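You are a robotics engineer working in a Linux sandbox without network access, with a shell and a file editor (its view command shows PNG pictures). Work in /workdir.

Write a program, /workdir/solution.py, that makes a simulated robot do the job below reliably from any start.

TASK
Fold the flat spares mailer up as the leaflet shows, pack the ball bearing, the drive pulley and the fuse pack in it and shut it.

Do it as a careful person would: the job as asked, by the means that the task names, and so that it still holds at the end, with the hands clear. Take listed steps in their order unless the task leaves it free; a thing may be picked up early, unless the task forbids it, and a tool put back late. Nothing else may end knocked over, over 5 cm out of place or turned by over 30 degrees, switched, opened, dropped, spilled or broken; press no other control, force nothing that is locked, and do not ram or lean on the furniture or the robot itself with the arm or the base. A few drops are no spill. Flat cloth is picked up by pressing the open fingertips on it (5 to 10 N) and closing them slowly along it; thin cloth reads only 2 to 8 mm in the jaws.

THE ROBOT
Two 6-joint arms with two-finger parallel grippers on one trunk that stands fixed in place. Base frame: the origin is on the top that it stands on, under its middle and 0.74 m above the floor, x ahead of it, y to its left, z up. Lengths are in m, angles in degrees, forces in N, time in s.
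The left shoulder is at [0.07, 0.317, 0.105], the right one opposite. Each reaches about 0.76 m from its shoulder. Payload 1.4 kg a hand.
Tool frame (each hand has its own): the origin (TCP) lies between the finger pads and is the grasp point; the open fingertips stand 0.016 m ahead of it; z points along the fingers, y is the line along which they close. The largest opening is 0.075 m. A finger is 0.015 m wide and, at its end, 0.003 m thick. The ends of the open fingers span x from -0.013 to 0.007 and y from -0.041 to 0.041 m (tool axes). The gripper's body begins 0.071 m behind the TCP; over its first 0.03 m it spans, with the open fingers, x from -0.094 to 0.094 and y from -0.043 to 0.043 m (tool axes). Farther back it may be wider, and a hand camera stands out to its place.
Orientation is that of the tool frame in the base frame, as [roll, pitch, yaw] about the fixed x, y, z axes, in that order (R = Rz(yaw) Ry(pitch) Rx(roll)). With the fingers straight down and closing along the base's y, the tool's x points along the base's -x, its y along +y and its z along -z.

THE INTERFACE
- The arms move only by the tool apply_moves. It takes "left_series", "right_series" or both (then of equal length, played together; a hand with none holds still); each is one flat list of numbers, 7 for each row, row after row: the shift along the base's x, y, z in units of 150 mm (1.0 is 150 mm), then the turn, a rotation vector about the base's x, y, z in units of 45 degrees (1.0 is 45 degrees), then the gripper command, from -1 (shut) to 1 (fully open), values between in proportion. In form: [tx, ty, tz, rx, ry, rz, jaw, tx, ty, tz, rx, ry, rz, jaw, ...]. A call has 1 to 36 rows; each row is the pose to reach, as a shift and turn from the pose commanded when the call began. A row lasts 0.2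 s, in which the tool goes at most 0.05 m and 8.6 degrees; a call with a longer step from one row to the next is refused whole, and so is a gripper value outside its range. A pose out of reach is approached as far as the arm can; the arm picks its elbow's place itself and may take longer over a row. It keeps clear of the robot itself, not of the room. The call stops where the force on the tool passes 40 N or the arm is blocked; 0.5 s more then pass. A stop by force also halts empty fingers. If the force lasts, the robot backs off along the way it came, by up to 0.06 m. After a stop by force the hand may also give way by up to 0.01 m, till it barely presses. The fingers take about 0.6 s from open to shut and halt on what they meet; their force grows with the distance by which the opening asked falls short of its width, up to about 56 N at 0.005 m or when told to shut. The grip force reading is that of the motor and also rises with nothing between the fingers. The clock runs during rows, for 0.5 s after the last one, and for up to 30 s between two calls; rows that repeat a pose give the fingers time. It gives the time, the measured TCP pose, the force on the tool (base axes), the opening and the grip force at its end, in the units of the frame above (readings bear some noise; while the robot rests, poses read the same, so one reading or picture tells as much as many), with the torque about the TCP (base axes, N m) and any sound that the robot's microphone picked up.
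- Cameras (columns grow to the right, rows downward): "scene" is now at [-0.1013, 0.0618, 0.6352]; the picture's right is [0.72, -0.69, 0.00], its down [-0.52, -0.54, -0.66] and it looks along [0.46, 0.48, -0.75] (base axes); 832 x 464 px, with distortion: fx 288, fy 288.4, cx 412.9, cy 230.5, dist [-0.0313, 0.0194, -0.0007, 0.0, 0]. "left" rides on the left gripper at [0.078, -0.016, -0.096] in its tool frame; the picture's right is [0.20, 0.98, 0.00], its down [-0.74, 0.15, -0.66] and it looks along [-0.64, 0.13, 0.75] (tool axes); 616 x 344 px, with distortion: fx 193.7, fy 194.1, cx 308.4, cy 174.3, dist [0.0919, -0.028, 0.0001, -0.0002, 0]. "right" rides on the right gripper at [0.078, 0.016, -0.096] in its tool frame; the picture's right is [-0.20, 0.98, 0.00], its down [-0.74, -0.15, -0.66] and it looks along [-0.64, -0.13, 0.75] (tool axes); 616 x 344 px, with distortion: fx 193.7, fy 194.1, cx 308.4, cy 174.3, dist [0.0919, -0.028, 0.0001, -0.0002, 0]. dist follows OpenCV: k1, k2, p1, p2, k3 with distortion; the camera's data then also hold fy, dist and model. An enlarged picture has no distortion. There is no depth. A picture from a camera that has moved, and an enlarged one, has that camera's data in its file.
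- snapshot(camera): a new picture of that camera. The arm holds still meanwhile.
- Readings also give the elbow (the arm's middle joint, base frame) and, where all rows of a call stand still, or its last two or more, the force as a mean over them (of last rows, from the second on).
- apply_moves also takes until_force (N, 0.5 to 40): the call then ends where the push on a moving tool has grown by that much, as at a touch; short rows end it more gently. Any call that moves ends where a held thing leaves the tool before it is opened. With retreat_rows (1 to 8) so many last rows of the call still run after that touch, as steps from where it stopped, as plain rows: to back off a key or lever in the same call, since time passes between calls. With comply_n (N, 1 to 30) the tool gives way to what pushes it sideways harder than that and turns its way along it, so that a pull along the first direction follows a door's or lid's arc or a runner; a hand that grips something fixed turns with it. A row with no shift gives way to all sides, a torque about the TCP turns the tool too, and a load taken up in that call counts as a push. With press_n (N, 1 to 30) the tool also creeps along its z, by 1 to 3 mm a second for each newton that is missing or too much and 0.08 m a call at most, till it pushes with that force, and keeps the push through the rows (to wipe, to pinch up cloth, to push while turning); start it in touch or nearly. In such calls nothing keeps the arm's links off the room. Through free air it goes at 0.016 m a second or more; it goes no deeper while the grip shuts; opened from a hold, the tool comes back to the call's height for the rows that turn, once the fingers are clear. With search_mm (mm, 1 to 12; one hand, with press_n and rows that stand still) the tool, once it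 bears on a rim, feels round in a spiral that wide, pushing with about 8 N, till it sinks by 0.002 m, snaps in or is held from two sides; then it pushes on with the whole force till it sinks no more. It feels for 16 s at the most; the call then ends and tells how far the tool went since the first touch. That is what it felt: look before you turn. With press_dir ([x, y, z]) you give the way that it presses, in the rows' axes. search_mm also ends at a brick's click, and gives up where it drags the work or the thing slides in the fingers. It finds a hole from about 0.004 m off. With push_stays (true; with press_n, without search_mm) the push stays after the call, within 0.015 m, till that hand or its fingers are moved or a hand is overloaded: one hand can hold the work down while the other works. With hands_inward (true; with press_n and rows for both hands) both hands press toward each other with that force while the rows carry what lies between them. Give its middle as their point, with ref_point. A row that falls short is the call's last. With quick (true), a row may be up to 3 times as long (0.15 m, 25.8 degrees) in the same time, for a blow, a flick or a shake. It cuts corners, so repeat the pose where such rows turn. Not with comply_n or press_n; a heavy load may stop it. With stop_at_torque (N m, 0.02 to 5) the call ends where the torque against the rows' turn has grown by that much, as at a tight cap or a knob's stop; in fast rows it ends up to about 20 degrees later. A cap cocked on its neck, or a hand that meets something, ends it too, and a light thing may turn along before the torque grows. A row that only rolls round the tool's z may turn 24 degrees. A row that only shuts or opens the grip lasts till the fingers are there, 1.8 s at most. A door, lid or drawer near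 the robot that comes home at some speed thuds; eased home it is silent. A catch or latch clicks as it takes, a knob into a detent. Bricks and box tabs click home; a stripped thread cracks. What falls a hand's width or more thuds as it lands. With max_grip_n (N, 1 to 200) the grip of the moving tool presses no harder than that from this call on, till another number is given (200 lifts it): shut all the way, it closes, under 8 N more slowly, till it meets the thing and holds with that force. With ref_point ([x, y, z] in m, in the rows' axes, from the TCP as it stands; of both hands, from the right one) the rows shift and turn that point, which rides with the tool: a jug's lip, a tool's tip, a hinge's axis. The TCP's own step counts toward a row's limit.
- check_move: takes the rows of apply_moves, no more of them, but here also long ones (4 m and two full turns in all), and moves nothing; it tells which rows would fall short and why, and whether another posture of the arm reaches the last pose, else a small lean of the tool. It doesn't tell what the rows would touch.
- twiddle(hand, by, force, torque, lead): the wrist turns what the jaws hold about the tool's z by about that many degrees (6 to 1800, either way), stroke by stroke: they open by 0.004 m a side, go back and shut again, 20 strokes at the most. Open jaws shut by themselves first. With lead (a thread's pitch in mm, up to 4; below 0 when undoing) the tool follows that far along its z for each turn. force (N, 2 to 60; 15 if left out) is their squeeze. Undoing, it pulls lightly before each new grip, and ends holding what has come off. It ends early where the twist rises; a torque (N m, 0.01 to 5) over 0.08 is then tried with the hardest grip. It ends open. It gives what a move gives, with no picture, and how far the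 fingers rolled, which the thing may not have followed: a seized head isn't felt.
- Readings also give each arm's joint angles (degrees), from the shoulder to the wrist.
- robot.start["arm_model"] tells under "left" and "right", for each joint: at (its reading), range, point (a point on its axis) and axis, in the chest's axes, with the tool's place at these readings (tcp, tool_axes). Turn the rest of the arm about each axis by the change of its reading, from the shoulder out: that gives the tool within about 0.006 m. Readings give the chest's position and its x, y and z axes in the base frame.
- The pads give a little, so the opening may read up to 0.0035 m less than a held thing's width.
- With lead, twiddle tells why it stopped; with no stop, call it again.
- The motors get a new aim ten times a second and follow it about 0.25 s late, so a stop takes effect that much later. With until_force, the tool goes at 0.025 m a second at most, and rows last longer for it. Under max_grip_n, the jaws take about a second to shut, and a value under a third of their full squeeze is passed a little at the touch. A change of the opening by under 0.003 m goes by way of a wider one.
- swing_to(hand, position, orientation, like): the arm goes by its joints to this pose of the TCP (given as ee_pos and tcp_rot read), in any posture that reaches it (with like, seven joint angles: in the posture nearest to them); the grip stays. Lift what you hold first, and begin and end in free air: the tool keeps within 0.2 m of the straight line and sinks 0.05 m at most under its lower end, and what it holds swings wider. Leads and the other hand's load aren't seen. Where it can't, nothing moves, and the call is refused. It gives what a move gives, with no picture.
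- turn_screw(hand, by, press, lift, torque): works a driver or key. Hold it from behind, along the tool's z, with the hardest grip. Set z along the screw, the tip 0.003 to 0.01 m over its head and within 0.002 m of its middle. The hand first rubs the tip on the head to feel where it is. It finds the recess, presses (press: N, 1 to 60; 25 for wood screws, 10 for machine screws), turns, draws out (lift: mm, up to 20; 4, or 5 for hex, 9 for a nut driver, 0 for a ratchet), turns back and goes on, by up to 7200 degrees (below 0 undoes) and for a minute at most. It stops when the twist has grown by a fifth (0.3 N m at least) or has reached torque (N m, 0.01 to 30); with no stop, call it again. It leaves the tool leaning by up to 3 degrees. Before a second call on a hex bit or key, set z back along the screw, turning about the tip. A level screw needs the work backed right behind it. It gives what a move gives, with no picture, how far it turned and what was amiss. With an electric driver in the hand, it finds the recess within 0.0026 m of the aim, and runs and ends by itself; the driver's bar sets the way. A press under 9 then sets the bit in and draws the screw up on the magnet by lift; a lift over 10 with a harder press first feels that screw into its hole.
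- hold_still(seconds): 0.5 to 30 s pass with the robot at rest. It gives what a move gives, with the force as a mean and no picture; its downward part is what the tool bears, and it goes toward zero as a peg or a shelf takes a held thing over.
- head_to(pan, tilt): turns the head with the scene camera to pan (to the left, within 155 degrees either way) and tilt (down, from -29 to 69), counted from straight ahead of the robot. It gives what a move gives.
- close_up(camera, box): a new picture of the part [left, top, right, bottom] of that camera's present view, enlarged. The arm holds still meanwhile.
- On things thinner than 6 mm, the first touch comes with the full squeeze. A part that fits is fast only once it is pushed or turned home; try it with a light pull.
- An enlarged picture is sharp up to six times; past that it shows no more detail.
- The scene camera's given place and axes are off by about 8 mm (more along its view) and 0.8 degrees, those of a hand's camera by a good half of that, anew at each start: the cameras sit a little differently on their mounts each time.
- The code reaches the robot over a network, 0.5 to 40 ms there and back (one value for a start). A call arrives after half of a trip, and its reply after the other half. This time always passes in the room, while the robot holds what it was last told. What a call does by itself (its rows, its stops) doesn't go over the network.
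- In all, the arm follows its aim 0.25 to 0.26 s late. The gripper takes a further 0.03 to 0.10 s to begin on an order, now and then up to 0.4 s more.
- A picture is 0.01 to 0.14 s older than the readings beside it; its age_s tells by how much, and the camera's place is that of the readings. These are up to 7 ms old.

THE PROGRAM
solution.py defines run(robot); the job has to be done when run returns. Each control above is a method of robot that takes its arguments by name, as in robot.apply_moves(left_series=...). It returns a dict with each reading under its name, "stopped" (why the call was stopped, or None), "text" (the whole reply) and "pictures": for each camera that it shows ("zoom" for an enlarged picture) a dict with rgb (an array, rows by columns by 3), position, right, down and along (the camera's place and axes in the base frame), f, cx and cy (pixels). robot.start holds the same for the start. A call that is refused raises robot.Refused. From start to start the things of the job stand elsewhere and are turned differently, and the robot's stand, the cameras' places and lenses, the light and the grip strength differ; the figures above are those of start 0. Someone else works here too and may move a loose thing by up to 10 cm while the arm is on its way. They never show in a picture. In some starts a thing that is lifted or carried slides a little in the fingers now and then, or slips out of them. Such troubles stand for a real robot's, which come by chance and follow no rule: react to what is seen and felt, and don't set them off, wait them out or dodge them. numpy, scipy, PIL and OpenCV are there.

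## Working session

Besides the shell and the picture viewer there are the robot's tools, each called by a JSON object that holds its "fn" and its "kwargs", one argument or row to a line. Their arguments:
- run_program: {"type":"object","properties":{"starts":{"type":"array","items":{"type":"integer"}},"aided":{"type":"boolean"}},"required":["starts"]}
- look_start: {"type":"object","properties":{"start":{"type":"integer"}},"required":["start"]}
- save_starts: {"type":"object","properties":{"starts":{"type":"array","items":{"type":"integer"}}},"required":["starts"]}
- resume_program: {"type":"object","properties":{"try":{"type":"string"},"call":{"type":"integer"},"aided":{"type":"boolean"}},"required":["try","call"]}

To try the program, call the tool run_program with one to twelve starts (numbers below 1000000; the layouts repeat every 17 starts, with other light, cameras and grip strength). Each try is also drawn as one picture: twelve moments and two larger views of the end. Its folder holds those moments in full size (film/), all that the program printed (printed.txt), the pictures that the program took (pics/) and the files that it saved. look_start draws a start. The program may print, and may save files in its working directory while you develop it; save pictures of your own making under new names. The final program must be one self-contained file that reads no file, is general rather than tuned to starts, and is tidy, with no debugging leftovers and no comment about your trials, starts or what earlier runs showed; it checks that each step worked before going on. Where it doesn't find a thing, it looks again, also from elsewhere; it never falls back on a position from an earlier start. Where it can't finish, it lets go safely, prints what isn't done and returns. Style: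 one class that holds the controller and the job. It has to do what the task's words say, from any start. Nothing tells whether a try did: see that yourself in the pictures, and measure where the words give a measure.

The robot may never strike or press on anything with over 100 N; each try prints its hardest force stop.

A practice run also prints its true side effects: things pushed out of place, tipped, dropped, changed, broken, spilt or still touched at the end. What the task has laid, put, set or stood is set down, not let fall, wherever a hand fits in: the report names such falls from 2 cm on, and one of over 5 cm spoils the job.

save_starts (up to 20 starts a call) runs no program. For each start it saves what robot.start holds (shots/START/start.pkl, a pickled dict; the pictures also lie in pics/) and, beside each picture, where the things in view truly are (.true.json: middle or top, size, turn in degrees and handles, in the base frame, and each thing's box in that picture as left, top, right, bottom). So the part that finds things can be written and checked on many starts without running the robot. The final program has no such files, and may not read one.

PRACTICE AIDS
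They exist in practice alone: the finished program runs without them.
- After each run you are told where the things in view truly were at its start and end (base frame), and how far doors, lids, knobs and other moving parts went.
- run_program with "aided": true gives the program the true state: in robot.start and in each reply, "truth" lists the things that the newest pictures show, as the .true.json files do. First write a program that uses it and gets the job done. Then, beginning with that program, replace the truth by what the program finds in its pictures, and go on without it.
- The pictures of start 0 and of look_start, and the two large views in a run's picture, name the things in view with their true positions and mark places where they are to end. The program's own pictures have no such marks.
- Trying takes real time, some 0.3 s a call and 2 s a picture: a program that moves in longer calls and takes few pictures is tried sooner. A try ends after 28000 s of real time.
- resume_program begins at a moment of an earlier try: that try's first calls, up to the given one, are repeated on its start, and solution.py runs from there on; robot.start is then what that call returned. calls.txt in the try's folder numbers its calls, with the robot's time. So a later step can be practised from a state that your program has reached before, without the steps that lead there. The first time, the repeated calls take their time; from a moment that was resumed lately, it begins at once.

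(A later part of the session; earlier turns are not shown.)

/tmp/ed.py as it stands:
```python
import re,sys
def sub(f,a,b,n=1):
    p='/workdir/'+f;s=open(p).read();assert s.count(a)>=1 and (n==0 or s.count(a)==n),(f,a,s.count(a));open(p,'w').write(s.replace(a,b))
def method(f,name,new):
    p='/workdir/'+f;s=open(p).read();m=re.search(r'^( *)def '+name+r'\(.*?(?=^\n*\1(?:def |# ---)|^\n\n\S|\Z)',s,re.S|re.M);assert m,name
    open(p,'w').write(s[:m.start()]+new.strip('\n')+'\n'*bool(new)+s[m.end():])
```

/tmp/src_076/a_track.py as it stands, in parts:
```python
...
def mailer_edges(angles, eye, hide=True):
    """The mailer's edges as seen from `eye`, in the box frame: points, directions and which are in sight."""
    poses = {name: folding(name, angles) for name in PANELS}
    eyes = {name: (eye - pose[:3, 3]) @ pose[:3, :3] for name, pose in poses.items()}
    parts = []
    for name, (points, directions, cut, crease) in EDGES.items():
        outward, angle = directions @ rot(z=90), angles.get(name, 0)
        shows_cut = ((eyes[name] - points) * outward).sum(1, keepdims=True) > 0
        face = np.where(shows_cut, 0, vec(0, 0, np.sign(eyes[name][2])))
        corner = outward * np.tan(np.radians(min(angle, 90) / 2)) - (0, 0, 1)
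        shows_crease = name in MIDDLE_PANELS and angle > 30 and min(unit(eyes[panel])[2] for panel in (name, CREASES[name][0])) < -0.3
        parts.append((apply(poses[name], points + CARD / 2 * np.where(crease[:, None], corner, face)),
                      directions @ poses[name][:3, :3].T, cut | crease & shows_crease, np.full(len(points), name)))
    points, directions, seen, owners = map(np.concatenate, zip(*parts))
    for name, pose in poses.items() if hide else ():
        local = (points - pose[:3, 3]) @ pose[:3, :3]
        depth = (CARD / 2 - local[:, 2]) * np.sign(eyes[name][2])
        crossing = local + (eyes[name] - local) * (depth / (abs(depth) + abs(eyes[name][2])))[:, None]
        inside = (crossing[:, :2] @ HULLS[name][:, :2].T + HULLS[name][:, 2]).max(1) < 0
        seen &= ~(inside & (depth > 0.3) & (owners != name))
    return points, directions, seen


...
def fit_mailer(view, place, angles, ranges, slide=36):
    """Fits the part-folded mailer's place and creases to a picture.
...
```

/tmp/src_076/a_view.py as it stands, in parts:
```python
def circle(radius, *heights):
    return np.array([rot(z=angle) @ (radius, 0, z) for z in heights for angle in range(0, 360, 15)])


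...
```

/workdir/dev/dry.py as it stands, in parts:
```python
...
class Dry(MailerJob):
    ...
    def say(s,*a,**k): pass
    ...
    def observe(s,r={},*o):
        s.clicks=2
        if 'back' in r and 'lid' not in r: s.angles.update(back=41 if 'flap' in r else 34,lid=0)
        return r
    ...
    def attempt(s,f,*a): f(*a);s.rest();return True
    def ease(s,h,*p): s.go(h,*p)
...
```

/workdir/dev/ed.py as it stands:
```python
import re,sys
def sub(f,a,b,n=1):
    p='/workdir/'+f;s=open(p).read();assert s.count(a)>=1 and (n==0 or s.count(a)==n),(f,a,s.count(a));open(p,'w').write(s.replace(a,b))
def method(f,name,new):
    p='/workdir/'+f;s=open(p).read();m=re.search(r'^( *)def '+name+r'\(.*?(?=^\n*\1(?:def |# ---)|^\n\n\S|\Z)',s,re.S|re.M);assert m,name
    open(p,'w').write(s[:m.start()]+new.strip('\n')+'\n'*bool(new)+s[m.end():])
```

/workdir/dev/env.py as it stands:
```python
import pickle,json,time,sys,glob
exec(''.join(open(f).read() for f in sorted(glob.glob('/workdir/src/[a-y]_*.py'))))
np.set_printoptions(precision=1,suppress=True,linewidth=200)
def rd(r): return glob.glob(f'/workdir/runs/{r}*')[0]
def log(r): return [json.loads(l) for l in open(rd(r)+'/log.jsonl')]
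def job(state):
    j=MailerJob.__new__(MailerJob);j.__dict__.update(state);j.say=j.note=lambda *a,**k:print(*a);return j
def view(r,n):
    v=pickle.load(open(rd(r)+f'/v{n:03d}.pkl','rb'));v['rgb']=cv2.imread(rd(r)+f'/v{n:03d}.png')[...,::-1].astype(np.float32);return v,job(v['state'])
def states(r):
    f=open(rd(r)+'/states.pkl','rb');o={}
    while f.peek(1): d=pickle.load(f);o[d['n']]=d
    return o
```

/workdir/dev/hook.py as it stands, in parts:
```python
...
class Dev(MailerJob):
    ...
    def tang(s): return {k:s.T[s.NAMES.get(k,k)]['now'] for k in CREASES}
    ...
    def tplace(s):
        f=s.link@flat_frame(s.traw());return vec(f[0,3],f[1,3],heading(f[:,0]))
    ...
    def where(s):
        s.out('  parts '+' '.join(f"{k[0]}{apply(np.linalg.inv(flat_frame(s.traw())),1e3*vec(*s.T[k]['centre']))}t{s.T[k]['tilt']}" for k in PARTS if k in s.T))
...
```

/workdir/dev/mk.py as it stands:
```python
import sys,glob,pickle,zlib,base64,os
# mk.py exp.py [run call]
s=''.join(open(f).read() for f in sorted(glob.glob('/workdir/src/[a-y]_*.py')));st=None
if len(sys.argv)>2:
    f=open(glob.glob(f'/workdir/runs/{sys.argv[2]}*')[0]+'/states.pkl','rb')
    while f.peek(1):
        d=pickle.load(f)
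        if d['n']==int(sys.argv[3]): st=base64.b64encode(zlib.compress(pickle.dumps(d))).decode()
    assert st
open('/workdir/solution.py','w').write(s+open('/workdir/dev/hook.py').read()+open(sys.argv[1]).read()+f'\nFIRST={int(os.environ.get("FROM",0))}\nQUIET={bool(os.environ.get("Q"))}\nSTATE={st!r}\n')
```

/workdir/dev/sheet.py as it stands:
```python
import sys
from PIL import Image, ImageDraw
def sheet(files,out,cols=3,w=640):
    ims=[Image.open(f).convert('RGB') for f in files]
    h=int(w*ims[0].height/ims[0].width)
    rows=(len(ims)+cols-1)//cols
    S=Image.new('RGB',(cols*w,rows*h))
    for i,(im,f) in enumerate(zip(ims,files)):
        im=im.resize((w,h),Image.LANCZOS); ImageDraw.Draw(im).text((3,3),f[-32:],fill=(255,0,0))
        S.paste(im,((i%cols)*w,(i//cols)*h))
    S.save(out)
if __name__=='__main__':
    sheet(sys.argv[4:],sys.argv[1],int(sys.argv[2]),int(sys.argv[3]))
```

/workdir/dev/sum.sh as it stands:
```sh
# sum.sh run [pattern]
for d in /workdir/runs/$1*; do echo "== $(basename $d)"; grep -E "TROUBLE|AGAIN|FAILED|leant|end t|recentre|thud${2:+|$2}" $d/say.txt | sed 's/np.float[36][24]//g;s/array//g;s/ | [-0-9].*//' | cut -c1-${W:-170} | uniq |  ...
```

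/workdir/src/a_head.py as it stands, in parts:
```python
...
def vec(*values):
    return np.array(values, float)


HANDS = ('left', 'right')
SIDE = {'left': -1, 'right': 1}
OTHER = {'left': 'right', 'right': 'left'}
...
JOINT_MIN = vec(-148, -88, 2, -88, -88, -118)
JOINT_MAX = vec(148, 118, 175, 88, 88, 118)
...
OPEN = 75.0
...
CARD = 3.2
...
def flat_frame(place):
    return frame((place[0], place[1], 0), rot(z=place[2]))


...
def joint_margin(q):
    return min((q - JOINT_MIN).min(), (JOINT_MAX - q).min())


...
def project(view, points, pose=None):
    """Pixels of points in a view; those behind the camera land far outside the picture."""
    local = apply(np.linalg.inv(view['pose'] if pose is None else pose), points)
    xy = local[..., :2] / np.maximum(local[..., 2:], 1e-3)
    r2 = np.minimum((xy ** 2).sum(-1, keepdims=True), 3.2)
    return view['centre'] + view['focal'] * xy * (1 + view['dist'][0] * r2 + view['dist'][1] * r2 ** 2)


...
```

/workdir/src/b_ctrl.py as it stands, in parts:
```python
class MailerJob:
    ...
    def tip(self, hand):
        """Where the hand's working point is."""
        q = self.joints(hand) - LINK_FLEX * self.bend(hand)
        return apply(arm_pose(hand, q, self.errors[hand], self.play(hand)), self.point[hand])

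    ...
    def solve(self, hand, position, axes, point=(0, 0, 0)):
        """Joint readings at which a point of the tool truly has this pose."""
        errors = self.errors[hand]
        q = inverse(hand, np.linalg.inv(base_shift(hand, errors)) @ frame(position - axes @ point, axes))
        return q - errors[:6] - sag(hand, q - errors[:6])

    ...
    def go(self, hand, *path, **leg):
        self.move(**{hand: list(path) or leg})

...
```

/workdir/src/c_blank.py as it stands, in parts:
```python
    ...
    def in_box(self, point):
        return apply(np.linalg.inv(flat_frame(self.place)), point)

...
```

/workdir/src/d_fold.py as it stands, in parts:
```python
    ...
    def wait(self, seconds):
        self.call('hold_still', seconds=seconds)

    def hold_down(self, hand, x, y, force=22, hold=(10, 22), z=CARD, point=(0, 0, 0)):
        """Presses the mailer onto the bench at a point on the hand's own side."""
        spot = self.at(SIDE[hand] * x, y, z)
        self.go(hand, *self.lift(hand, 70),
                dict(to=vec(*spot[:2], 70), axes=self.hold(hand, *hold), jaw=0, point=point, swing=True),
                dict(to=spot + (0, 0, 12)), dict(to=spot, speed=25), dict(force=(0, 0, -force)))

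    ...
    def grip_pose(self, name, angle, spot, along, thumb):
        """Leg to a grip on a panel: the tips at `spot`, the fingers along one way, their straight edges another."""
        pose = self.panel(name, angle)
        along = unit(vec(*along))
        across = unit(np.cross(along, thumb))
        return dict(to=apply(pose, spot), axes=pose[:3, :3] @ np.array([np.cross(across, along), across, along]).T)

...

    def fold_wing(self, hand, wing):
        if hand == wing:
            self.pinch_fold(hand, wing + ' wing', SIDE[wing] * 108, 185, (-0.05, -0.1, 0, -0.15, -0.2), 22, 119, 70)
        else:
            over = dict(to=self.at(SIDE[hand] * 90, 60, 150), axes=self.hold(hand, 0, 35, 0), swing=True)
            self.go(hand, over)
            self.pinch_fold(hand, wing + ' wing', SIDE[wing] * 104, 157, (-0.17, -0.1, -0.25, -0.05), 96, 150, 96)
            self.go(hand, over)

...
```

```bash
cd /workdir
cat > dev/t.py <<'E'
exec(open('/workdir/dev/env.py').read())
j=job(states('076_start0')[136]);j.errors={h:np.zeros(18) for h in HANDS};j.place=vec(280,15,-90)
def leg(wall,flap,sl,up=0,hand='right'):
    j.angles.update(back=wall,lid=0);half=np.radians(180-flap)/2;side=SIDE[hand]
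    return j.grip_pose('flap',90+flap/2,(side*55,245.2+32*np.cos(half)-6,1.6),(-side,sl,up),(0,1,0))
for sl in (-.3,-.15,0,.15):
  for up in (-.2,0,.2):
    print(sl,up,[(round(joint_margin(q:=j.solve('right',l['to'],l['axes']))),int(np.minimum(q-JOINT_MIN,JOINT_MAX-q).argmin()+1)) for l in [leg(w,f,sl,up) for w,f in((41,81),(41,130),(41,178),(60,81),(60,178),(85,81),(85,178))]],q.round())
E
python3 dev/t.py; grep -E "OK [0-9]" runs/078_start17/say.txt | cut -c1-30 | tr '\n' ' '
```

```text
-0.3 -0.2 [(-5, 4), (-23, 4), (-37, 4), (-19, 4), (-49, 4), (-38, 4), (-67, 4)] [  13.   46.  118. -155.   72.   85.]
-0.3 0 [(25, 6), (6, 4), (-13, 4), (14, 4), (-26, 4), (-6, 4), (-44, 4)] [  14.   35.  138. -132.   67.   52.]
-0.3 0.2 [(27, 5), (29, 5), (14, 4), (30, 5), (-2, 4), (27, 3), (-26, 4)] [  16.   23.  150. -114.   57.   31.]
-0.15 -0.2 [(-12, 4), (-25, 4), (-37, 4), (-22, 4), (-47, 4), (-36, 4), (-59, 4)] [  13.   41.  120. -147.   80.   82.]
-0.15 0 [(16, 5), (14, 4), (1, 4), (17, 5), (-7, 4), (8, 4), (-17, 4)] [  14.   23.  141. -105.   73.   36.]
-0.15 0.2 [(19, 5), (21, 5), (23, 5), (22, 5), (21, 4), (27, 5), (2, 4)] [ 16.  11. 150. -86.  61.  19.]
0 -0.2 [(-24, 4), (-34, 4), (-43, 4), (-31, 4), (-49, 4), (-38, 4), (-5, 4)] [ 13.  23. 130. -93.  87.  35.]
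0 0 [(8, 5), (8, 5), (8, 5), (9, 5), (9, 5), (11, 5), (12, 5)] [ 14.   8. 138. -57.  76.   6.]
0 0.2 [(12, 5), (15, 5), (18, 5), (15, 5), (21, 5), (21, 5), (26, 5)] [ 17.  -0. 145. -53.  62.   4.]
0.15 -0.2 [(-51, 6), (-53, 4), (-59, 6), (-52, 4), (-41, 4), (-60, 4), (5, 5)] [ 15.  15. 105.  40.  83. -65.]
0.15 0 [(-15, 6), (1, 5), (5, 5), (1, 5), (8, 5), (6, 5), (15, 5)] [ 16.   2. 127. -10.  73. -23.]
0.15 0.2 [(7, 5), (12, 5), (16, 5), (11, 5), (21, 5), (18, 5), (28, 5)] [ 18.  -5. 137. -23.  60. -11.]
[26] OK 0 survey | 200,208,2,9 [155] OK 1 lay_out | 278,21,2, [226] OK 2 fold_sides | 278,22 [266] OK 3 fold_ears | 276,27, [347] OK 4 fold_front | 280,29 [375] OK 5 fold_back | 282,29, [407] OK 6 fold_wings | 293,35 [475] OK 7 pack | 275,19,2,-90 
```

```bash
cd /workdir; cat > /tmp/e1.py <<'E'
exec(open('/workdir/dev/ed.py').read())
sub('src/d_fold.py','''    def fold_wing(self, hand, wing):''','''    def squeeze_flap(self, hand):
        """Squeezes the folded flap flat onto the lid, so that it stays hooked far enough to enter the tray."""
        side = SIDE[hand]

        def astride(flap, depth=32, x=52, jaw=None):
            half = np.radians(90 - flap / 2)
            leg = self.grip_pose('flap', 90 + flap / 2, (side * x, 239 + depth * np.cos(half), CARD / 2),
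                                 (-side, -0.07, 0.05), (0, 1, 0))
            return dict(leg, jaw=jaw or 64 * np.sin(half), force=3 * (not jaw) * np.sin(half) * leg['axes'][:, 0])

        self.hold_down(OTHER[hand], 25, 0, 20, hold=(90, 35, 90, 9))
        self.angles['back'] += 4
        self.go(hand, dict(astride(85, -15, 130, OPEN), point=(0, 0, 0), swing=True), astride(85, -15, jaw=OPEN),
                astride(85, jaw=OPEN))
        self.ease(hand, astride(100), astride(120), astride(150), astride(180), dict(rows=3))
        self.wait(9)
        self.say('flat', h=hand)  # DEV
        self.angles['flap'] = 102.0
        self.go(hand, astride(150), astride(110, jaw=50), astride(100, jaw=OPEN), astride(100, 0, jaw=OPEN),
                astride(100, 0, 140, OPEN))

    def fold_wing(self, hand, wing):''')
E
python3 /tmp/e1.py; cat > dev/x.py <<'E'


def main(s):
    s.WATCH=('back','lid','flap','right wing');s.PANEL='lid'
    s.attempt(s.squeeze_flap,'right');s.say('free')
    s.observe(dict(back=(20,60),flap=(70,115)))
E
python3 dev/dry.py dev/x.py 078_start17 375; python3 dev/mk.py dev/x.py 078_start17 375
```

```text
squeeze_flap {'r':[52,181,124]} rf:rw=2 right q=[  2.  43.  94. -17.  81.  65.]
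ease {'r':[52,178,105]} rf:flap=0 rf:lid=0
squeeze_flap {'r':[140,203,124]} right q=[  1.  38.  98. -17.  82.  57.]
rest {'r':[324,-15,105]} right q=[  1.  38.  98. -17.  82.  57.]
dry time 40
```

{"fn": "resume_program", "kwargs": {
  "try": "078_start17",
  "call": 375,
  "aided": true
}}

```text
start 17: the program ran to its end; ended at 938 s after 12 calls; force stops 0; side effects: none; picture: runs/079_start17/film.png
truly, at the start (base frame, m): flat spares mailer middle [0.2, 0.208, 0.002], turned 95.0 degrees; ball bearing middle [0.303, 0.433, 0.009], turned 164.0 degrees; flat spares mailer inside top [0.198, 0.208, 0.003], turned 95.0 degrees; drive pulley middle [0.269, 0.004, 0.009], turned 158.0 degrees; fuse pack middle [0.357, 0.532, 0.009], turned -174.0 degrees; leaflet middle [-0.041, 0.591, 0.133], turned 78.0 degrees; flat spares mailer right side middle [0.19, 0.323, 0.002], turned to 0.0 degrees (shut 90.0, open 0.0); flat spares mailer right back ear middle [0.098, 0.315, 0.002], turned to 0.0 degrees (shut 90.0, open 0.0); flat spares mailer right front ear middle [0.284, 0.331, 0.002], turned to -0.0 degrees (shut 90.0, open 0.0); flat spares mailer right lid wing middle [0.007, 0.297, 0.002], turned to 0.0 degrees (shut 90.0, open 0.0); flat spares mailer back wall middle [0.107, 0.2, 0.002], turned to -0.0 degrees (shut 90.0, open 0.0); flat spares mailer front wall middle [0.293, 0.216, 0.002], turned to -0.0 degrees (shut 90.0, open 0.0); flat spares mailer wall top middle [0.32, 0.218, 0.002], turned to -0.0 degrees (shut 90.0, open 0.0); flat spares mailer inner wall middle [0.347, 0.221, 0.002], turned to -0.0 degrees (shut 90.0, open 0.0); flat spares mailer lid middle [0.019, 0.192, 0.002], turned to -0.0 degrees (shut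 90.0, open 0.0); flat spares mailer left front ear middle [0.304, 0.101, 0.002], turned to -0.0 degrees (shut 90.0, open 0.0)
truly, at the end (base frame, m): flat spares mailer middle [0.282, 0.027, 0.002], turned -92.0 degrees; ball bearing middle [0.303, 0.433, 0.009], turned 164.0 degrees; flat spares mailer inside top [0.284, 0.027, 0.003], turned -92.0 degrees; drive pulley middle [0.187, 0.423, 0.009], turned -142.0 degrees; fuse pack middle [0.357, 0.532, 0.009], turned -174.0 degrees; flat spares mailer left side middle [0.285, 0.118, 0.026], turned to 89.5 degrees (shut 90.0, open 0.0); flat spares mailer left front ear middle [0.218, 0.091, 0.026], turned to 89.6 degrees (shut 90.0, open 0.0); flat spares mailer right side middle [0.28, -0.065, 0.026], turned to 89.2 degrees (shut 90.0, open 0.0); flat spares mailer left back ear middle [0.349, 0.09, 0.026], turned to 92.2 degrees (shut 90.0, open 0.0); flat spares mailer left lid wing middle [0.441, 0.127, 0.077], turned to 0.3 degrees (shut 90.0, open 0.0); flat spares mailer right lid wing middle [0.435, -0.083, 0.077], turned to 1.4 degrees (shut 90.0, open 0.0); flat spares mailer right front ear middle [0.215, -0.034, 0.026], turned to 89.6 degrees (shut 90.0, open 0.0); flat spares mailer right back ear middle [0.345, -0.04, 0.026], turned to 92.1 degrees (shut 90.0, open 0.0); flat spares mailer wall top middle [0.216, 0.029, 0.05], turned to 88.7 degrees (shut 90.0, open 0.0); flat spares mailer inner wall middle [0.22, 0.028, 0.026], turned to 90.4 degrees (shut 90.0, open 0.0); flat spares mailer front wall middle [0.213, 0.029, 0.026], turned to 89.4 degrees (shut 90.0, open 0.0)
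truly, parts that move: flat spares mailer right side turns from 90 (shut) to 0 (open) degrees: 0 at the start, 0 to 151.8 on the way, 89.2 at the end; flat spares mailer right back ear turns from 90 (shut) to 0 (open) degrees: 0 at the start, -48.7 to 155.6 on the way, 92.1 at the end; flat spares mailer right front ear turns from 90 (shut) to 0 (open) degrees: -0 at the start, -48.7 to 158.6 on the way, 89.6 at the end; flat spares mailer right lid wing turns from 90 (shut) to 0 (open) degrees: 0 at the start, 0 to 1.6 on the way, 1.4 at the end; flat spares mailer back wall turns from 90 (shut) to 0 (open) degrees: -0 at the start, -0.9 to 85.2 on the way, 41.3 at the end; flat spares mailer front wall turns from 90 (shut) to 0 (open) degrees: -0 at the start, -0 to 90.7 on the way, 89.4 at the end; flat spares mailer wall top turns from 90 (shut) to 0 (open) degrees: -0 at the start, -0.3 to 90.5 on the way, 88.7 at the end; flat spares mailer inner wall turns from 90 (shut) to 0 (open) degrees: -0 at the start, -0 to 138.8 on the way, 90.4 at the end
[382] 50,230.9,7.7 F-1,8,-1 45/1/106/1 ;378 50,231.6,5.7 F-1,8,-0 46/1/122/1 ;379 50,228.5,5.1 F-2,8,-0 44/0/153/2 ;380 51,228.5,2.7 F0,2,4 42/2/172/2 ;381 50,228.3,2.5 F-0,2,4 41/4/172/2 ;382 | 282,27,1,-91,0 l=4 lf=172 rlw=2
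[383] flat r:[53.5 183.2 112.8] F[0 1 4] o6 | 282,27,1,-91,0
[386] free | 282,27,2,-92,0 l=-1
obs387 [267.6 21.2 -91.7] err[ 0.8 -0.2 -0.2] 167 0.98 back=41-3 flap=172-66
[387] end t= 938.4 | 282,27,2,-92,0
```

```bash
cd /workdir; grep -A14 "OK 3" runs/078_start18/say.txt | cut -c1-220; echo; for s in 17 19 23 24 27 28; do grep -m1 -A1 "lifted" runs/078_start$s/say.txt | cut -c1-170; done
```

```text
[322] OK 3 fold_ears | 286,27,2,-89,0 bw=-1 lfe=94 rs=84
[324] lifted l:[-89. -5.2 59.2] F[-3 -7 -2] o2 r:[108.6 -145.7 5.] F[2 1 3] o75 | 289,25,25,-90,7 bw=-0 ls=84
  >>325 stopped in row 6 (right hand): the force on the tool passed its limit at 40 N (the readings are from after the stop); the commanded pose is now the measured one
[325] TROUBLE lift stopped in row 6 (right hand): the force on the tool passed its limit at 40 N (the readings are from after the stop); the commanded pose is now the measured one | 284,27,27,-90,8 ls=86
obs334 [272. 30.7 -88.9] err[ 0.3 0. -0.1] 152 1.00 ls=86-1 rs=84-1 front=0+3 inner=0-10
[334] AGAIN ['front', 'inner'] | 284,27,2,-89,0 fw=0
[336] lifted l:[-88.5 -4.5 58.6] F[-2 -6 -2] o2 r:[109.2 -146.2 2.4] F[2 1 2] o75 | 287,25,25,-90,7 ls=85
  >>337 stopped in row 5 (right hand): the force on the tool passed its limit at 40 N (the readings are from after the stop); the commanded pose is now the measured one
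[337] TROUBLE lift stopped in row 5 (right hand): the force on the tool passed its limit at 40 N (the readings are from after the stop); the commanded pose is now the measured one | 282,27,28,-90,8 ls=86
obs346 [268.7 31. -89.5] err[ 0.5 -0.2 -0. ] 153 1.00 ls=86-1 rs=84-1 front=0+3 inner=0-10
[346] AGAIN ['front', 'inner'] | 280,28,2,-90,0
[348] lifted l:[-88.2 -4.6 58.7] F[-2 -6 -2] o2 r:[108.2 -144.8 5.] F[1 1 3] o75 | 284,25,25,-90,7
  >>349 stopped in row 6 (right hand): the force on the tool passed its limit at 40 N (the readings are from after the stop); the commanded pose is now the measured one
[349] TROUBLE lift stopped in row 6 (right hand): the force on the tool passed its limit at 40 N (the readings are from after the stop); the commanded pose is now the measured one | 279,27,27,-90,7 ls=86
obs358 [266.4 34.9 -90.9] err[ 0.2 0.4 -0. ] 152 1.00 ls=86-1 rs=84-1 front=1+4 inner=1-10

[268] lifted l:[-88.7 -4.7 61.3] F[-3 -6 -2] o2 r:[109. -145.7 4.8] F[1 1 4] o75 | 281,24,28,-89,7 ls=85
[270] down l:[-90.6 -7.7 75.2] F[-1 1 -3] o25 r:[66.5 -145.5 0.4] F[1 2 3] o75 | 272,29,11,-89,4 bw=1 fw=2 iw=2 ls=89 wt=2
[319] lifted l:[-86.8 -3.2 57.7] F[-3 -5 -2] o2 r:[108. -145.4 5.3] F[1 0 3] o73 | 289,23,27,-89,7 ls=84
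[321] down l:[-88.8 -7. 74.9] F[-1 0 -2] o25 r:[66.2 -145.5 2.] F[0 2 3] o73 | 279,29,14,-89,4 bw=1 fw=2 iw=2 ls=87 wt=2
[298] lifted l:[-88. -6.4 58.7] F[-4 -6 -2] o2 r:[107.4 -145.5 4.9] F[2 2 4] o73 | 273,7,23,-91,8 ls=83
[300] down l:[-91.4 -6.2 72.8] F[0 0 -3] o25 r:[65.8 -145.1 0.8] F[2 2 3] o73 | 268,12,15,-91,6 fw=1 iw=2 ls=89 wt=1
[259] lifted l:[-88.2 -4.8 59.] F[-4 -7 -3] o2 r:[109.6 -144.6 4.5] F[1 1 3] o73 | 287,10,27,-89,6
[261] down l:[-90.4 -7.6 74.8] F[0 0 -4] o25 r:[66.2 -143.7 0.2] F[2 2 3] o73 | 279,18,13,-89,4 bw=1 fw=2 iw=2 ls=90 wt=2
[241] lifted l:[-87.9 -4.6 58.8] F[-3 -5 -2] o2 r:[108. -144.5 4.2] F[2 0 3] o73 | 285,-1,23,-89,9 ls=82
[243] down l:[-88.9 -7.5 74.9] F[-1 0 -3] o25 r:[66.8 -143.8 0.8] F[1 0 3] o73 | 277,4,11,-88,4 bw=2 fw=3 iw=2 ls=88 wt=3
[237] lifted l:[-89.5 -4.3 59.3] F[-2 -6 -2] o2 r:[108.8 -144.6 4.2] F[-1 2 4] o73 | 287,17,27,-89,8
[239] down l:[-90.6 -7.2 74.] F[-1 0 -2] o25 r:[66.8 -144.7 1.8] F[1 2 4] o73 | 280,20,12,-88,4 bw=2 fw=3 iw=2 ls=89 wt=3
```

```bash
cd /workdir; ls runs/078_start18/film runs/078_start18/pics | head -30 | tr '\n' ' '; python3 - <<'E'
exec(open('/workdir/dev/env.py').read())
for l in log('078_start18'):
    if l['n'] in (324,325):
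        print(l['n'],l['r']['right_ee_pos'],l['r']['right_tcp_rot'],l['r']['right_force'],l['r']['right_joint angles'])
        for k in ('inner wall','wall top','front wall'): print(k,l['T'][k])
S=states('078_start18');j=job(S[324]);print(j.in_box(j.tip('right')));j.reading=[l for l in log('078_start18') if l['n']==325][0]['r'];print(j.in_box(j.tip('right')))
for l in log('078_start17'):
    if l['n'] in (268,269): print(l['T']['inner wall'])
E
python3 dev/sheet.py view/a.png 2 600 runs/079_start17/v387.png runs/078_start18/v334.png
```

```text
runs/078_start18/film: 00_0s.png 01_20s.png 02_54s.png 03_86s.png 04_144s.png 05_190s.png 06_262s.png 07_343s.png 08_428s.png 09_515s.png 10_650s.png 11_758s.png  runs/078_start18/pics: 000_left.json 000_left.png 000_right.json 000_right.png 000_scene.json 000_scene.png 007_scene.json 007_scene.png 008_scene.json 008_scene.png 009_zoom.json 009_zoom.png 010_zoom.json 010_zoom.png 011_zoom.json 324 [0.1537, -0.0717, 0.0375] [-139.9, 14.6, -12.1] [1.1, -1.6, 3.4] [64.1, -38.5, 0.0, 161.1, 19.4, 70.1, -91.5]
inner wall {'name': 'flat spares mailer inner wall', 'centre': [0.143, 0.023, 0.039], 'handles': [[0.127, 0.023, 0.041]], 'moves': 'turns', 'axis': [-0.01, 1.0, 0.09], 'pivot': [0.166, 0.023, 0.037], 'now': 0.1, 'shut_open': [90.0, 0.0]}
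wall top {'name': 'flat spares mailer wall top', 'centre': [0.169, 0.023, 0.036], 'moves': 'turns', 'axis': [-0.01, 1.0, 0.09], 'pivot': [0.173, 0.023, 0.036], 'now': -0.1, 'shut_open': [90.0, 0.0]}
front wall {'name': 'flat spares mailer front wall', 'centre': [0.197, 0.024, 0.034], 'moves': 'turns', 'axis': [-0.01, 1.0, 0.09], 'pivot': [0.221, 0.024, 0.031], 'now': 0.6, 'shut_open': [90.0, 0.0]}
325 [0.1556, -0.0428, 0.0353] [-134.2, 15.5, -11.6] [0.3, 3.2, -1.6] [67.0, -32.1, 0.0, 163.5, 3.9, 71.0, -87.0]
inner wall {'name': 'flat spares mailer inner wall', 'centre': [0.138, 0.025, 0.045], 'handles': [[0.122, 0.025, 0.047]], 'moves': 'turns', 'axis': [-0.01, 1.0, 0.07], 'pivot': [0.161, 0.025, 0.042], 'now': 0.1, 'shut_open': [90.0, 0.0]}
wall top {'name': 'flat spares mailer wall top', 'centre': [0.165, 0.025, 0.041], 'moves': 'turns', 'axis': [-0.01, 1.0, 0.07], 'pivot': [0.168, 0.025, 0.041], 'now': -0.1, 'shut_open': [90.0, 0.0]}
front wall {'name': 'flat spares mailer front wall', 'centre': [0.192, 0.026, 0.038], 'moves': 'turns', 'axis': [-0.01, 1.0, 0.07], 'pivot': [0.216, 0.026, 0.035], 'now': 0.6, 'shut_open': [90.0, 0.0]}
[ 108.6 -145.7    5. ]
[  75.9 -144.9    1.6]
{'name': 'flat spares mailer inner wall', 'centre': [0.134, 0.021, 0.042], 'handles': [[0.119, 0.021, 0.043]], 'moves': 'turns', 'axis': [-0.01, 1.0, 0.07], 'pivot': [0.158, 0.021, 0.039], 'now': 0.1, 'shut_open': [90.0, 0.0]}
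{'name': 'flat spares mailer inner wall', 'centre': [0.13, 0.023, 0.047], 'handles': [[0.114, 0.023, 0.049]], 'moves': 'turns', 'axis': [-0.01, 1.0, 0.06], 'pivot': [0.153, 0.024, 0.045], 'now': 0.1, 'shut_open': [90.0, 0.0]}
```

View /workdir/view/a.png

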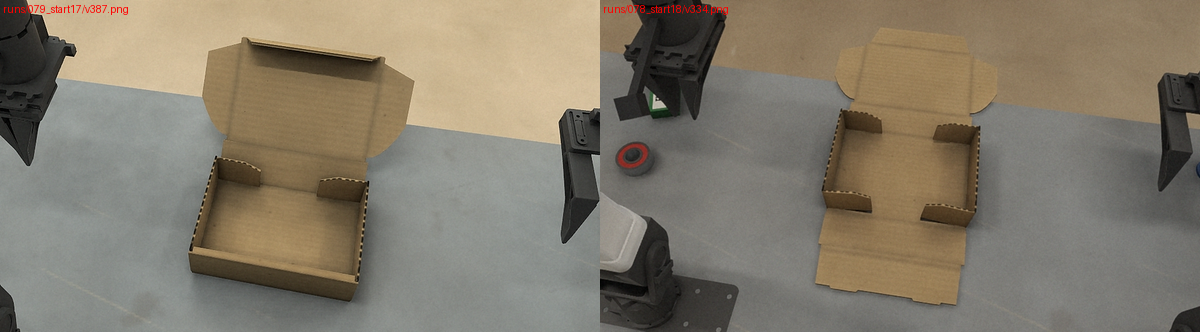

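```bash
cd /workdir; for s in 17 23 24; do echo == $s; grep -m1 -B2 -A13 "squeezed" runs/078_start$s/say.txt | sed 's/ ;[0-9]* / ; /g;s/\.[0-9]//g;s/ | [-0-9,]*//'| cut -c1-330 | awk 'NR<4||/obs|heard|AGAIN|>>/||NR==5||NR==7'; done; for s in 17 19 23 24 27 28; do grep -c heard runs/078_start$s/say.txt;  grep heard runs/078_start$s/say.txt | tr '\n' ' '; done
```

```text
== 17
[287] 47,-93,81 F4,-4,-2 61/1/52/94/84 ; 49,-66,77 F2,-6,-2 78/4/66/94/84 ; 51,-56,67 F1,-5,-0 91/6/75/94/84 ; 54,-59,46 F-3,-0,5 85/10/111/89/86 ; 60,-63,26 F-3,1,6 90/10/137/90/89 ; 62,-59,14 F-1,1,5 90/10/139/90/90 ; 60,-55,7 F-0,-0,7 90/8/137/90/89 ; fw=90 iw=137 lfe=90 rfe=90 rs=89 wt=8
[290] 59,-60,6 F-2,6,1 90/19/136/90/89 ; 59,-64,6 F-4,6,-0 91/39/130/90/90 ; 59,-67,6 F-3,6,1 91/56/123/90/90 ; fw=91 iw=123 ls=90 wt=56
[290] squeezed r:[59 -68 6] F[-3 6 1] o8
  >>292 heard: click, click
[292] 59,-67,7 F-2,1,-2 90/86/94/90/90 ; iw=94 ls=89 wt=86
obs297 [262 23 -90] err[ 2 -0 -0] 122 07 front=89-1 top=85-1 inner=94-0
obs297 [260. 23 -90] err[-0 0 -0] 154 09 ls=89-1 rs=90-2 front=89-21 top=85-23 inner=94+6
[297] AGAIN latch fw=89 wt=85
== 23
[317] 50,-94,78 F4,-5,-3 61/2/56/94/86 ; 49,-68,75 F3,-5,-1 81/3/64/94/86 ; 51,-59,63 F-1,-3,5 91/6/78/94/86 ; 55,-66,43 F-2,0,6 84/10/113/90/87 ; 62,-68,25 F-2,1,4 89/10/134/90/89 ; 65,-64,13 F-1,2,6 90/9/138/90/89 ; 62,-63,5 F2,-0,6 90/9/139/90/89 ; fw=90 iw=139 lfe=90 rfe=90 rs=89 wt=9
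[320] 63,-63,5 F-2,7,-0 90/18/137/90/90 ; 63,-70,4 F-1,2,0 91/46/127/90/90 ; 63,-72,4 F-1,3,-1 91/57/122/90/90 ; iw=122 ls=90 rs=90 wt=57
[320] squeezed r:[62 -74 4] F[-1 3 -1] o8
[323] 58,-71,6 F-1,0,0 90/70/110/90/90 ; iw=110 wt=70
  >>324 heard: click, click
[324] 58,-71,6 F-1,0,-2 90/84/97/90/90 ; iw=97 wt=84
obs329 [260 14 -89] err[1 0 0] 132 08 front=89-0 top=82+2 inner=96-3
obs329 [258 14 -89] err[-0 0 0] 137 02 ls=89-1 rs=90-2 front=89-31 top=82-16 inner=96-2
[329] AGAIN latch fw=89 wt=82
== 24
[278] 47,-93,80 F3,-5,-3 58/1/54/94/85 ; 48,-68,76 F3,-6,-3 73/4/68/94/85 ; 49,-57,66 F-0,-3,2 88/6/75/94/85 ; 54,-63,43 F-2,1,7 80/10/113/89/88 ; 60,-58,26 F-2,1,7 87/10/128/89/90 ; 67,-60,15 F1,1,6 90/10/138/90/89 ; 63,-56,6 F1,0,5 90/8/138/90/89 ; fw=90 iw=138 lfe=90 rfe=90 rs=89 wt=8
[281] 62,-59,4 F-0,6,-1 90/20/136/90/89 ; 63,-66,4 F-4,6,-1 91/55/124/90/90 ; 63,-66,4 F-2,5,-1 91/57/122/90/90 ; iw=122 wt=57
[281] squeezed r:[62 -68 4] F[-2 5 -1] o8
  >>283 heard: click, click
[283] 58,-67,6 F-2,2,-2 90/85/95/90/90 ; iw=95 wt=85
obs288 [271 20. -89] err[ 2 -0 -0] 155 07 front=89-0 top=84+4 inner=95-2
obs288 [269 20 -89] err[-0 -0 -0] 142 06 ls=90-1 rs=90-1 front=89-31 top=84-23 inner=95+3
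obs316 [271 20 -89] err[ 1. -0 -0] 183 06 back=40-0 flap=81+4
1
  >>292 heard: click, click 1
  >>345 heard: click, click 1
  >>324 heard: click, click 1
  >>283 heard: click, click 1
  >>267 heard: click, click 1
  >>263 heard: click, click 
```

```bash
cd /workdir; cat > dev/ov.py <<'E'
# ov.py run n [run n ..]: overlay true model
exec(open('/workdir/dev/env.py').read());exec(open('/workdir/dev/hook.py').read())
def dview(r,n):
    v,j=view(r,n);d=Dev.__new__(Dev);d.__dict__.update(v['state']);return v,d
def overlay(v,place,angles):
    cam=np.linalg.inv(flat_frame(place))@v['pose'];P,D,seen=mailer_edges(angles,cam[:3,3]);px=project(v,P,cam)
    im=cv2.resize(v['rgb'][...,::-1].astype(np.uint8),None,fx=2,fy=2,interpolation=cv2.INTER_CUBIC)
    for p in px[seen]: cv2.circle(im,tuple((2*p+.5).round().astype(int).tolist()),1,(0,0,255),-1)
    a,b=(2*px.min(0)-20).clip(0).astype(int),(2*px.max(0)+20).astype(int);im=im[a[1]:b[1],a[0]:b[0]]
    return cv2.resize(im,None,fx=620/im.shape[0],fy=620/im.shape[0],interpolation=cv2.INTER_AREA)[:620]
if __name__=='__main__':
    o=[]
    for r,n in zip(sys.argv[1::2],sys.argv[2::2]):
        v,d=dview(r,int(n));o.append(overlay(v,d.tplace(),d.tang()))
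    cv2.imwrite('/workdir/view/a.png',np.hstack(o))
E
python3 dev/ov.py 078_start27 399 078_start27 427
```

```text
(no output)
```

View /workdir/view/a.png

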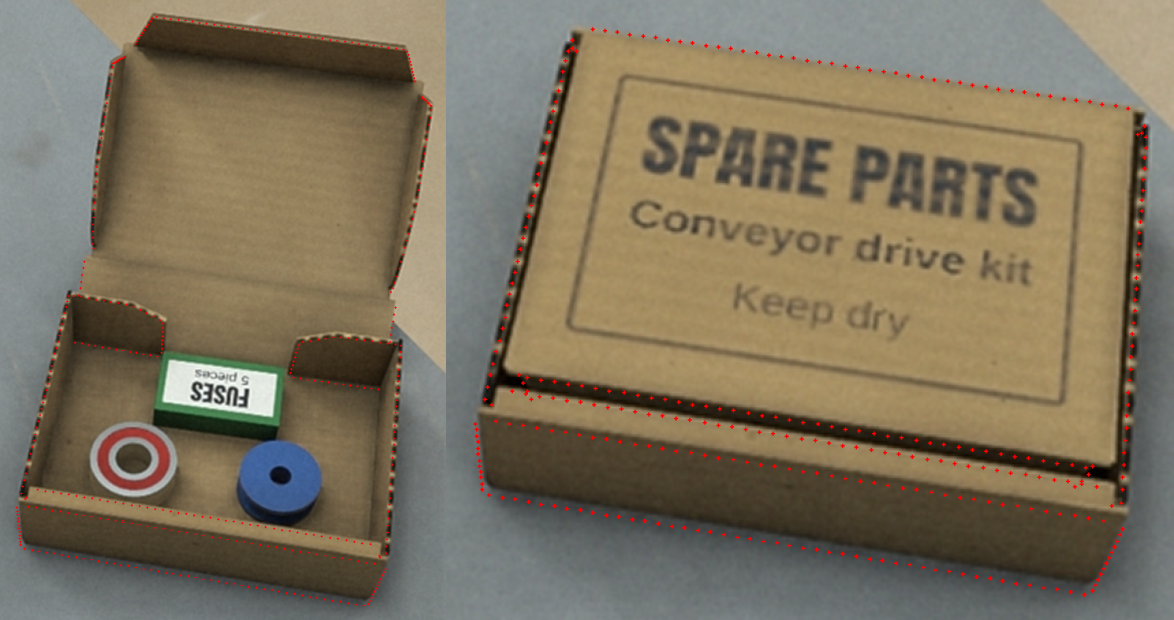

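```bash
cd /workdir; cat > dev/t.py <<'E'
exec(open('/workdir/dev/ov.py').read().split("if __name__")[0])
import inspect
src=open('/workdir/src/a_track.py').read()
V=[]
for s in (17,19,23,24,27):
    t=open(rd(f'078_start{s}')+'/say.txt').read();a=t.index('OK 6');V+=[(s,int(n)) for n in re.findall(r'obs(\d+)',t[a:])[:1]]
    a=t.index('heard');V+=[(s,int(n)) for n in re.findall(r'obs(\d+)',t[a:])[:1]]
D=[dview(f'078_start{s}',n) for s,n in V]
for k in (1,0.4,0,-0.4):
    exec(src.replace("np.where(crease[:, None], corner, face)",f"np.where(crease[:, None], {k}*corner, face)"))
    o=[]
    for v,d in D:
        ev,b,p,a=fit_mailer(v,d.place,d.tang(),{},16);o.append(f'{(p-d.tplace())[0]:.1f}/{ev:.0f}')
    print(k,*o)
E
python3 dev/t.py
```

```text
1 2.2/195 1.0/166 2.2/212 1.6/167 1.1/182 2.2/166 2.0/190 1.4/159 2.9/214 1.7/160
0.4 1.0/209 0.8/197 1.1/201 1.5/188 1.0/207 1.1/179 0.9/194 1.0/184 1.8/205 1.8/183
0 0.2/204 0.1/185 0.3/194 0.8/178 0.2/202 0.4/173 0.1/185 0.2/168 1.0/190 1.1/175
-0.4 -0.6/199 -0.7/189 -0.5/186 0.0/183 -0.6/198 -0.4/168 -0.7/194 -0.5/179 0.2/195 0.3/178
```

```bash
cd /workdir; grep -E "spot|drag" runs/078_start20/say.txt | head -6 | cut -c1-100; grep -B7 -A1 -m1 TROUBLE runs/078_start19/say.txt | cut -c1-200; for s in 18 27 23; do grep short runs/078_start$s/say.txt | grep -v ">>\|TROUB"| awk '{printf "%s/%s ",$3,$4} NR%10==0{print ""}'; grep "over [lr]" runs/078_start$s/say.txt | head -2 | cut -c1-50; done; grep -A22 "OK 6" runs/078_start28/say.txt | sed 's/np.float64//g' | cut -c1-150 | head -12; python3 dev/sheet.py view/a.png 4 400 runs/078_start{17,18,19,20,23,24,27,28}/map.png
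```

```text
[25] spot [280. 15. -90.] | 251,-16,2,106,0
[73] drag [142.1 55.9 0.] 164.8 | 251,-16,2,106,0
[85] drag [7.1 -2.6 0.] 164.0 | 386,39,2,107,0
[92] drag [4.4 -0. 0.] 164.0 | 386,39,2,107,0
[99] drag [5.3 -1.6 0.] 164.0 | 386,39,2,107,0
[106] drag [6.6 -2. 0.] 164.1 | 386,39,2,107,0
  (221) short -1.0 144.9
  (222) short -1.0 145.0
[223] over l:[-58.7 0.5 22.1] F[-5 0 9] o0 | 282,11,1,-89,0 lbe=-25 lfe=-25 ls=145
obs227 [263.5 15.5 -89.5] err[-0. 0.1 0.1] 161 1.00 ls=86-1 lfe=-11-1 lbe=-11-4
[228] rests | 282,11,2,-89,0 lbe=-11 lfe=-11 ls=86
[233] under r:[139.8 0.2 0.] F[19 3 6] o0 | 282,11,2,-89,0
  >>234 stopped in row 3 (left hand): the force on the tool passed its limit at 40 N (the readings are from after the stop); the commanded pose is now the measured one
[234] TROUBLE step stopped in row 3 (left hand): the force on the tool passed its limit at 40 N (the readings are from after the stop); the commanded pose is now the measured one | 282,15,2,-88,0
obs243 [263.9 21.6 -88.8] err[-0.2 0.5 0.1] 157 1.00 rs=0+2 rfe=0+2 rbe=0+1
4.5/142.7 1.6/145.9 0.9/146.9 0.7/147.0 0.6/147.1 0.5/147.2 0.2/147.3 0.2/147.4 0.3/147.4 0.3/147.4 
9.5/145.7 5.3/150.4 -2.4/158.7 -3.3/159.0 -3.5/158.9 -3.4/158.8 -3.4/158.8 -3.5/158.8 -3.5/158.8 -3.6/158.8 
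[255] over l:[-61.1 0.2 21.5] F[-6 -2 9] o0 | 282,
[278] over r:[66.4 0.1 15.7] F[10 0 8] o0 | 282,20
4.6/143.0 1.2/146.5 0.6/147.1 0.3/147.2 0.2/147.3 0.3/147.4 0.1/147.4 0.0/147.5 0.0/147.6 -0.0/147.7 
5.8/144.3 3.1/147.7 0.9/150.1 -1.0/152.4 -1.9/153.4 -2.2/153.7 -2.4/153.8 -2.9/154.0 -2.9/154.2 -3.4/154.6 
[172] over l:[-61. -0.6 21.4] F[-8 -1 10] o0 | 276
[195] over r:[61.2 0.2 18.7] F[6 -2 8] o0 | 276,7,
4.4/142.9 0.8/146.7 0.1/147.3 -0.1/147.4 -0.3/147.6 -0.6/147.9 -0.6/147.9 -0.2/148.0 -0.3/148.1 -0.4/148.1 
6.7/145.7 3.8/149.6 -1.8/155.8 -4.0/158.3 -3.8/158.5 -3.7/158.6 -4.0/158.6 -3.8/158.6 -4.3/158.6 -4.0/158.5 
[229] over l:[-60.3 0.8 21.4] F[-8 1 10] o0 | 272,
[252] over r:[67.3 0.4 15.1] F[10 -1 9] o0 | 272,1
[382] OK 6 fold_wings | 282,10,2,-91,0 l=-1 rlw=88
[383] pick ball bearing [621.7 159. 705.] 100.6 left 340 36 | 282,10,2,-91,0
  (388) see ball bearing ((0.19275054152951593), array([ 620.8, 156.6, -574.8]))
  (393) see ball bearing ((0.7230334747955285), array([627.4, 155.4, 60. ]))
[395] gripped [627.4 155.4 60.] [628.8 151.3 9.1] 45.1 | 282,10,2,-91,0
  (404) see ball bearing ((0.8582612082272414), array([239. , 53.6, 247.5]))
[404] slid 12.0 | 145,-139,2,-68,0 bw=36 l=-0
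obs408 [310.2 -7.2 -76.5] err[164.6 131. -3.3] -123 0.28
obs409 [ 262.4 -105.1 -82.7] err[116.8 33.1 -9.5] -43 0.56
[409] FAILED the mailer is not to be made out | 152,-143,2,-73,0 bw=33
  parts b[-154.2  161.6    9. ]t0 d[ -24.7 -106.8    9. ]t0 f[-396.3  409.4    9. ]t0
[411] end t= 1018.3 | 152,-143,2,-73,0
```

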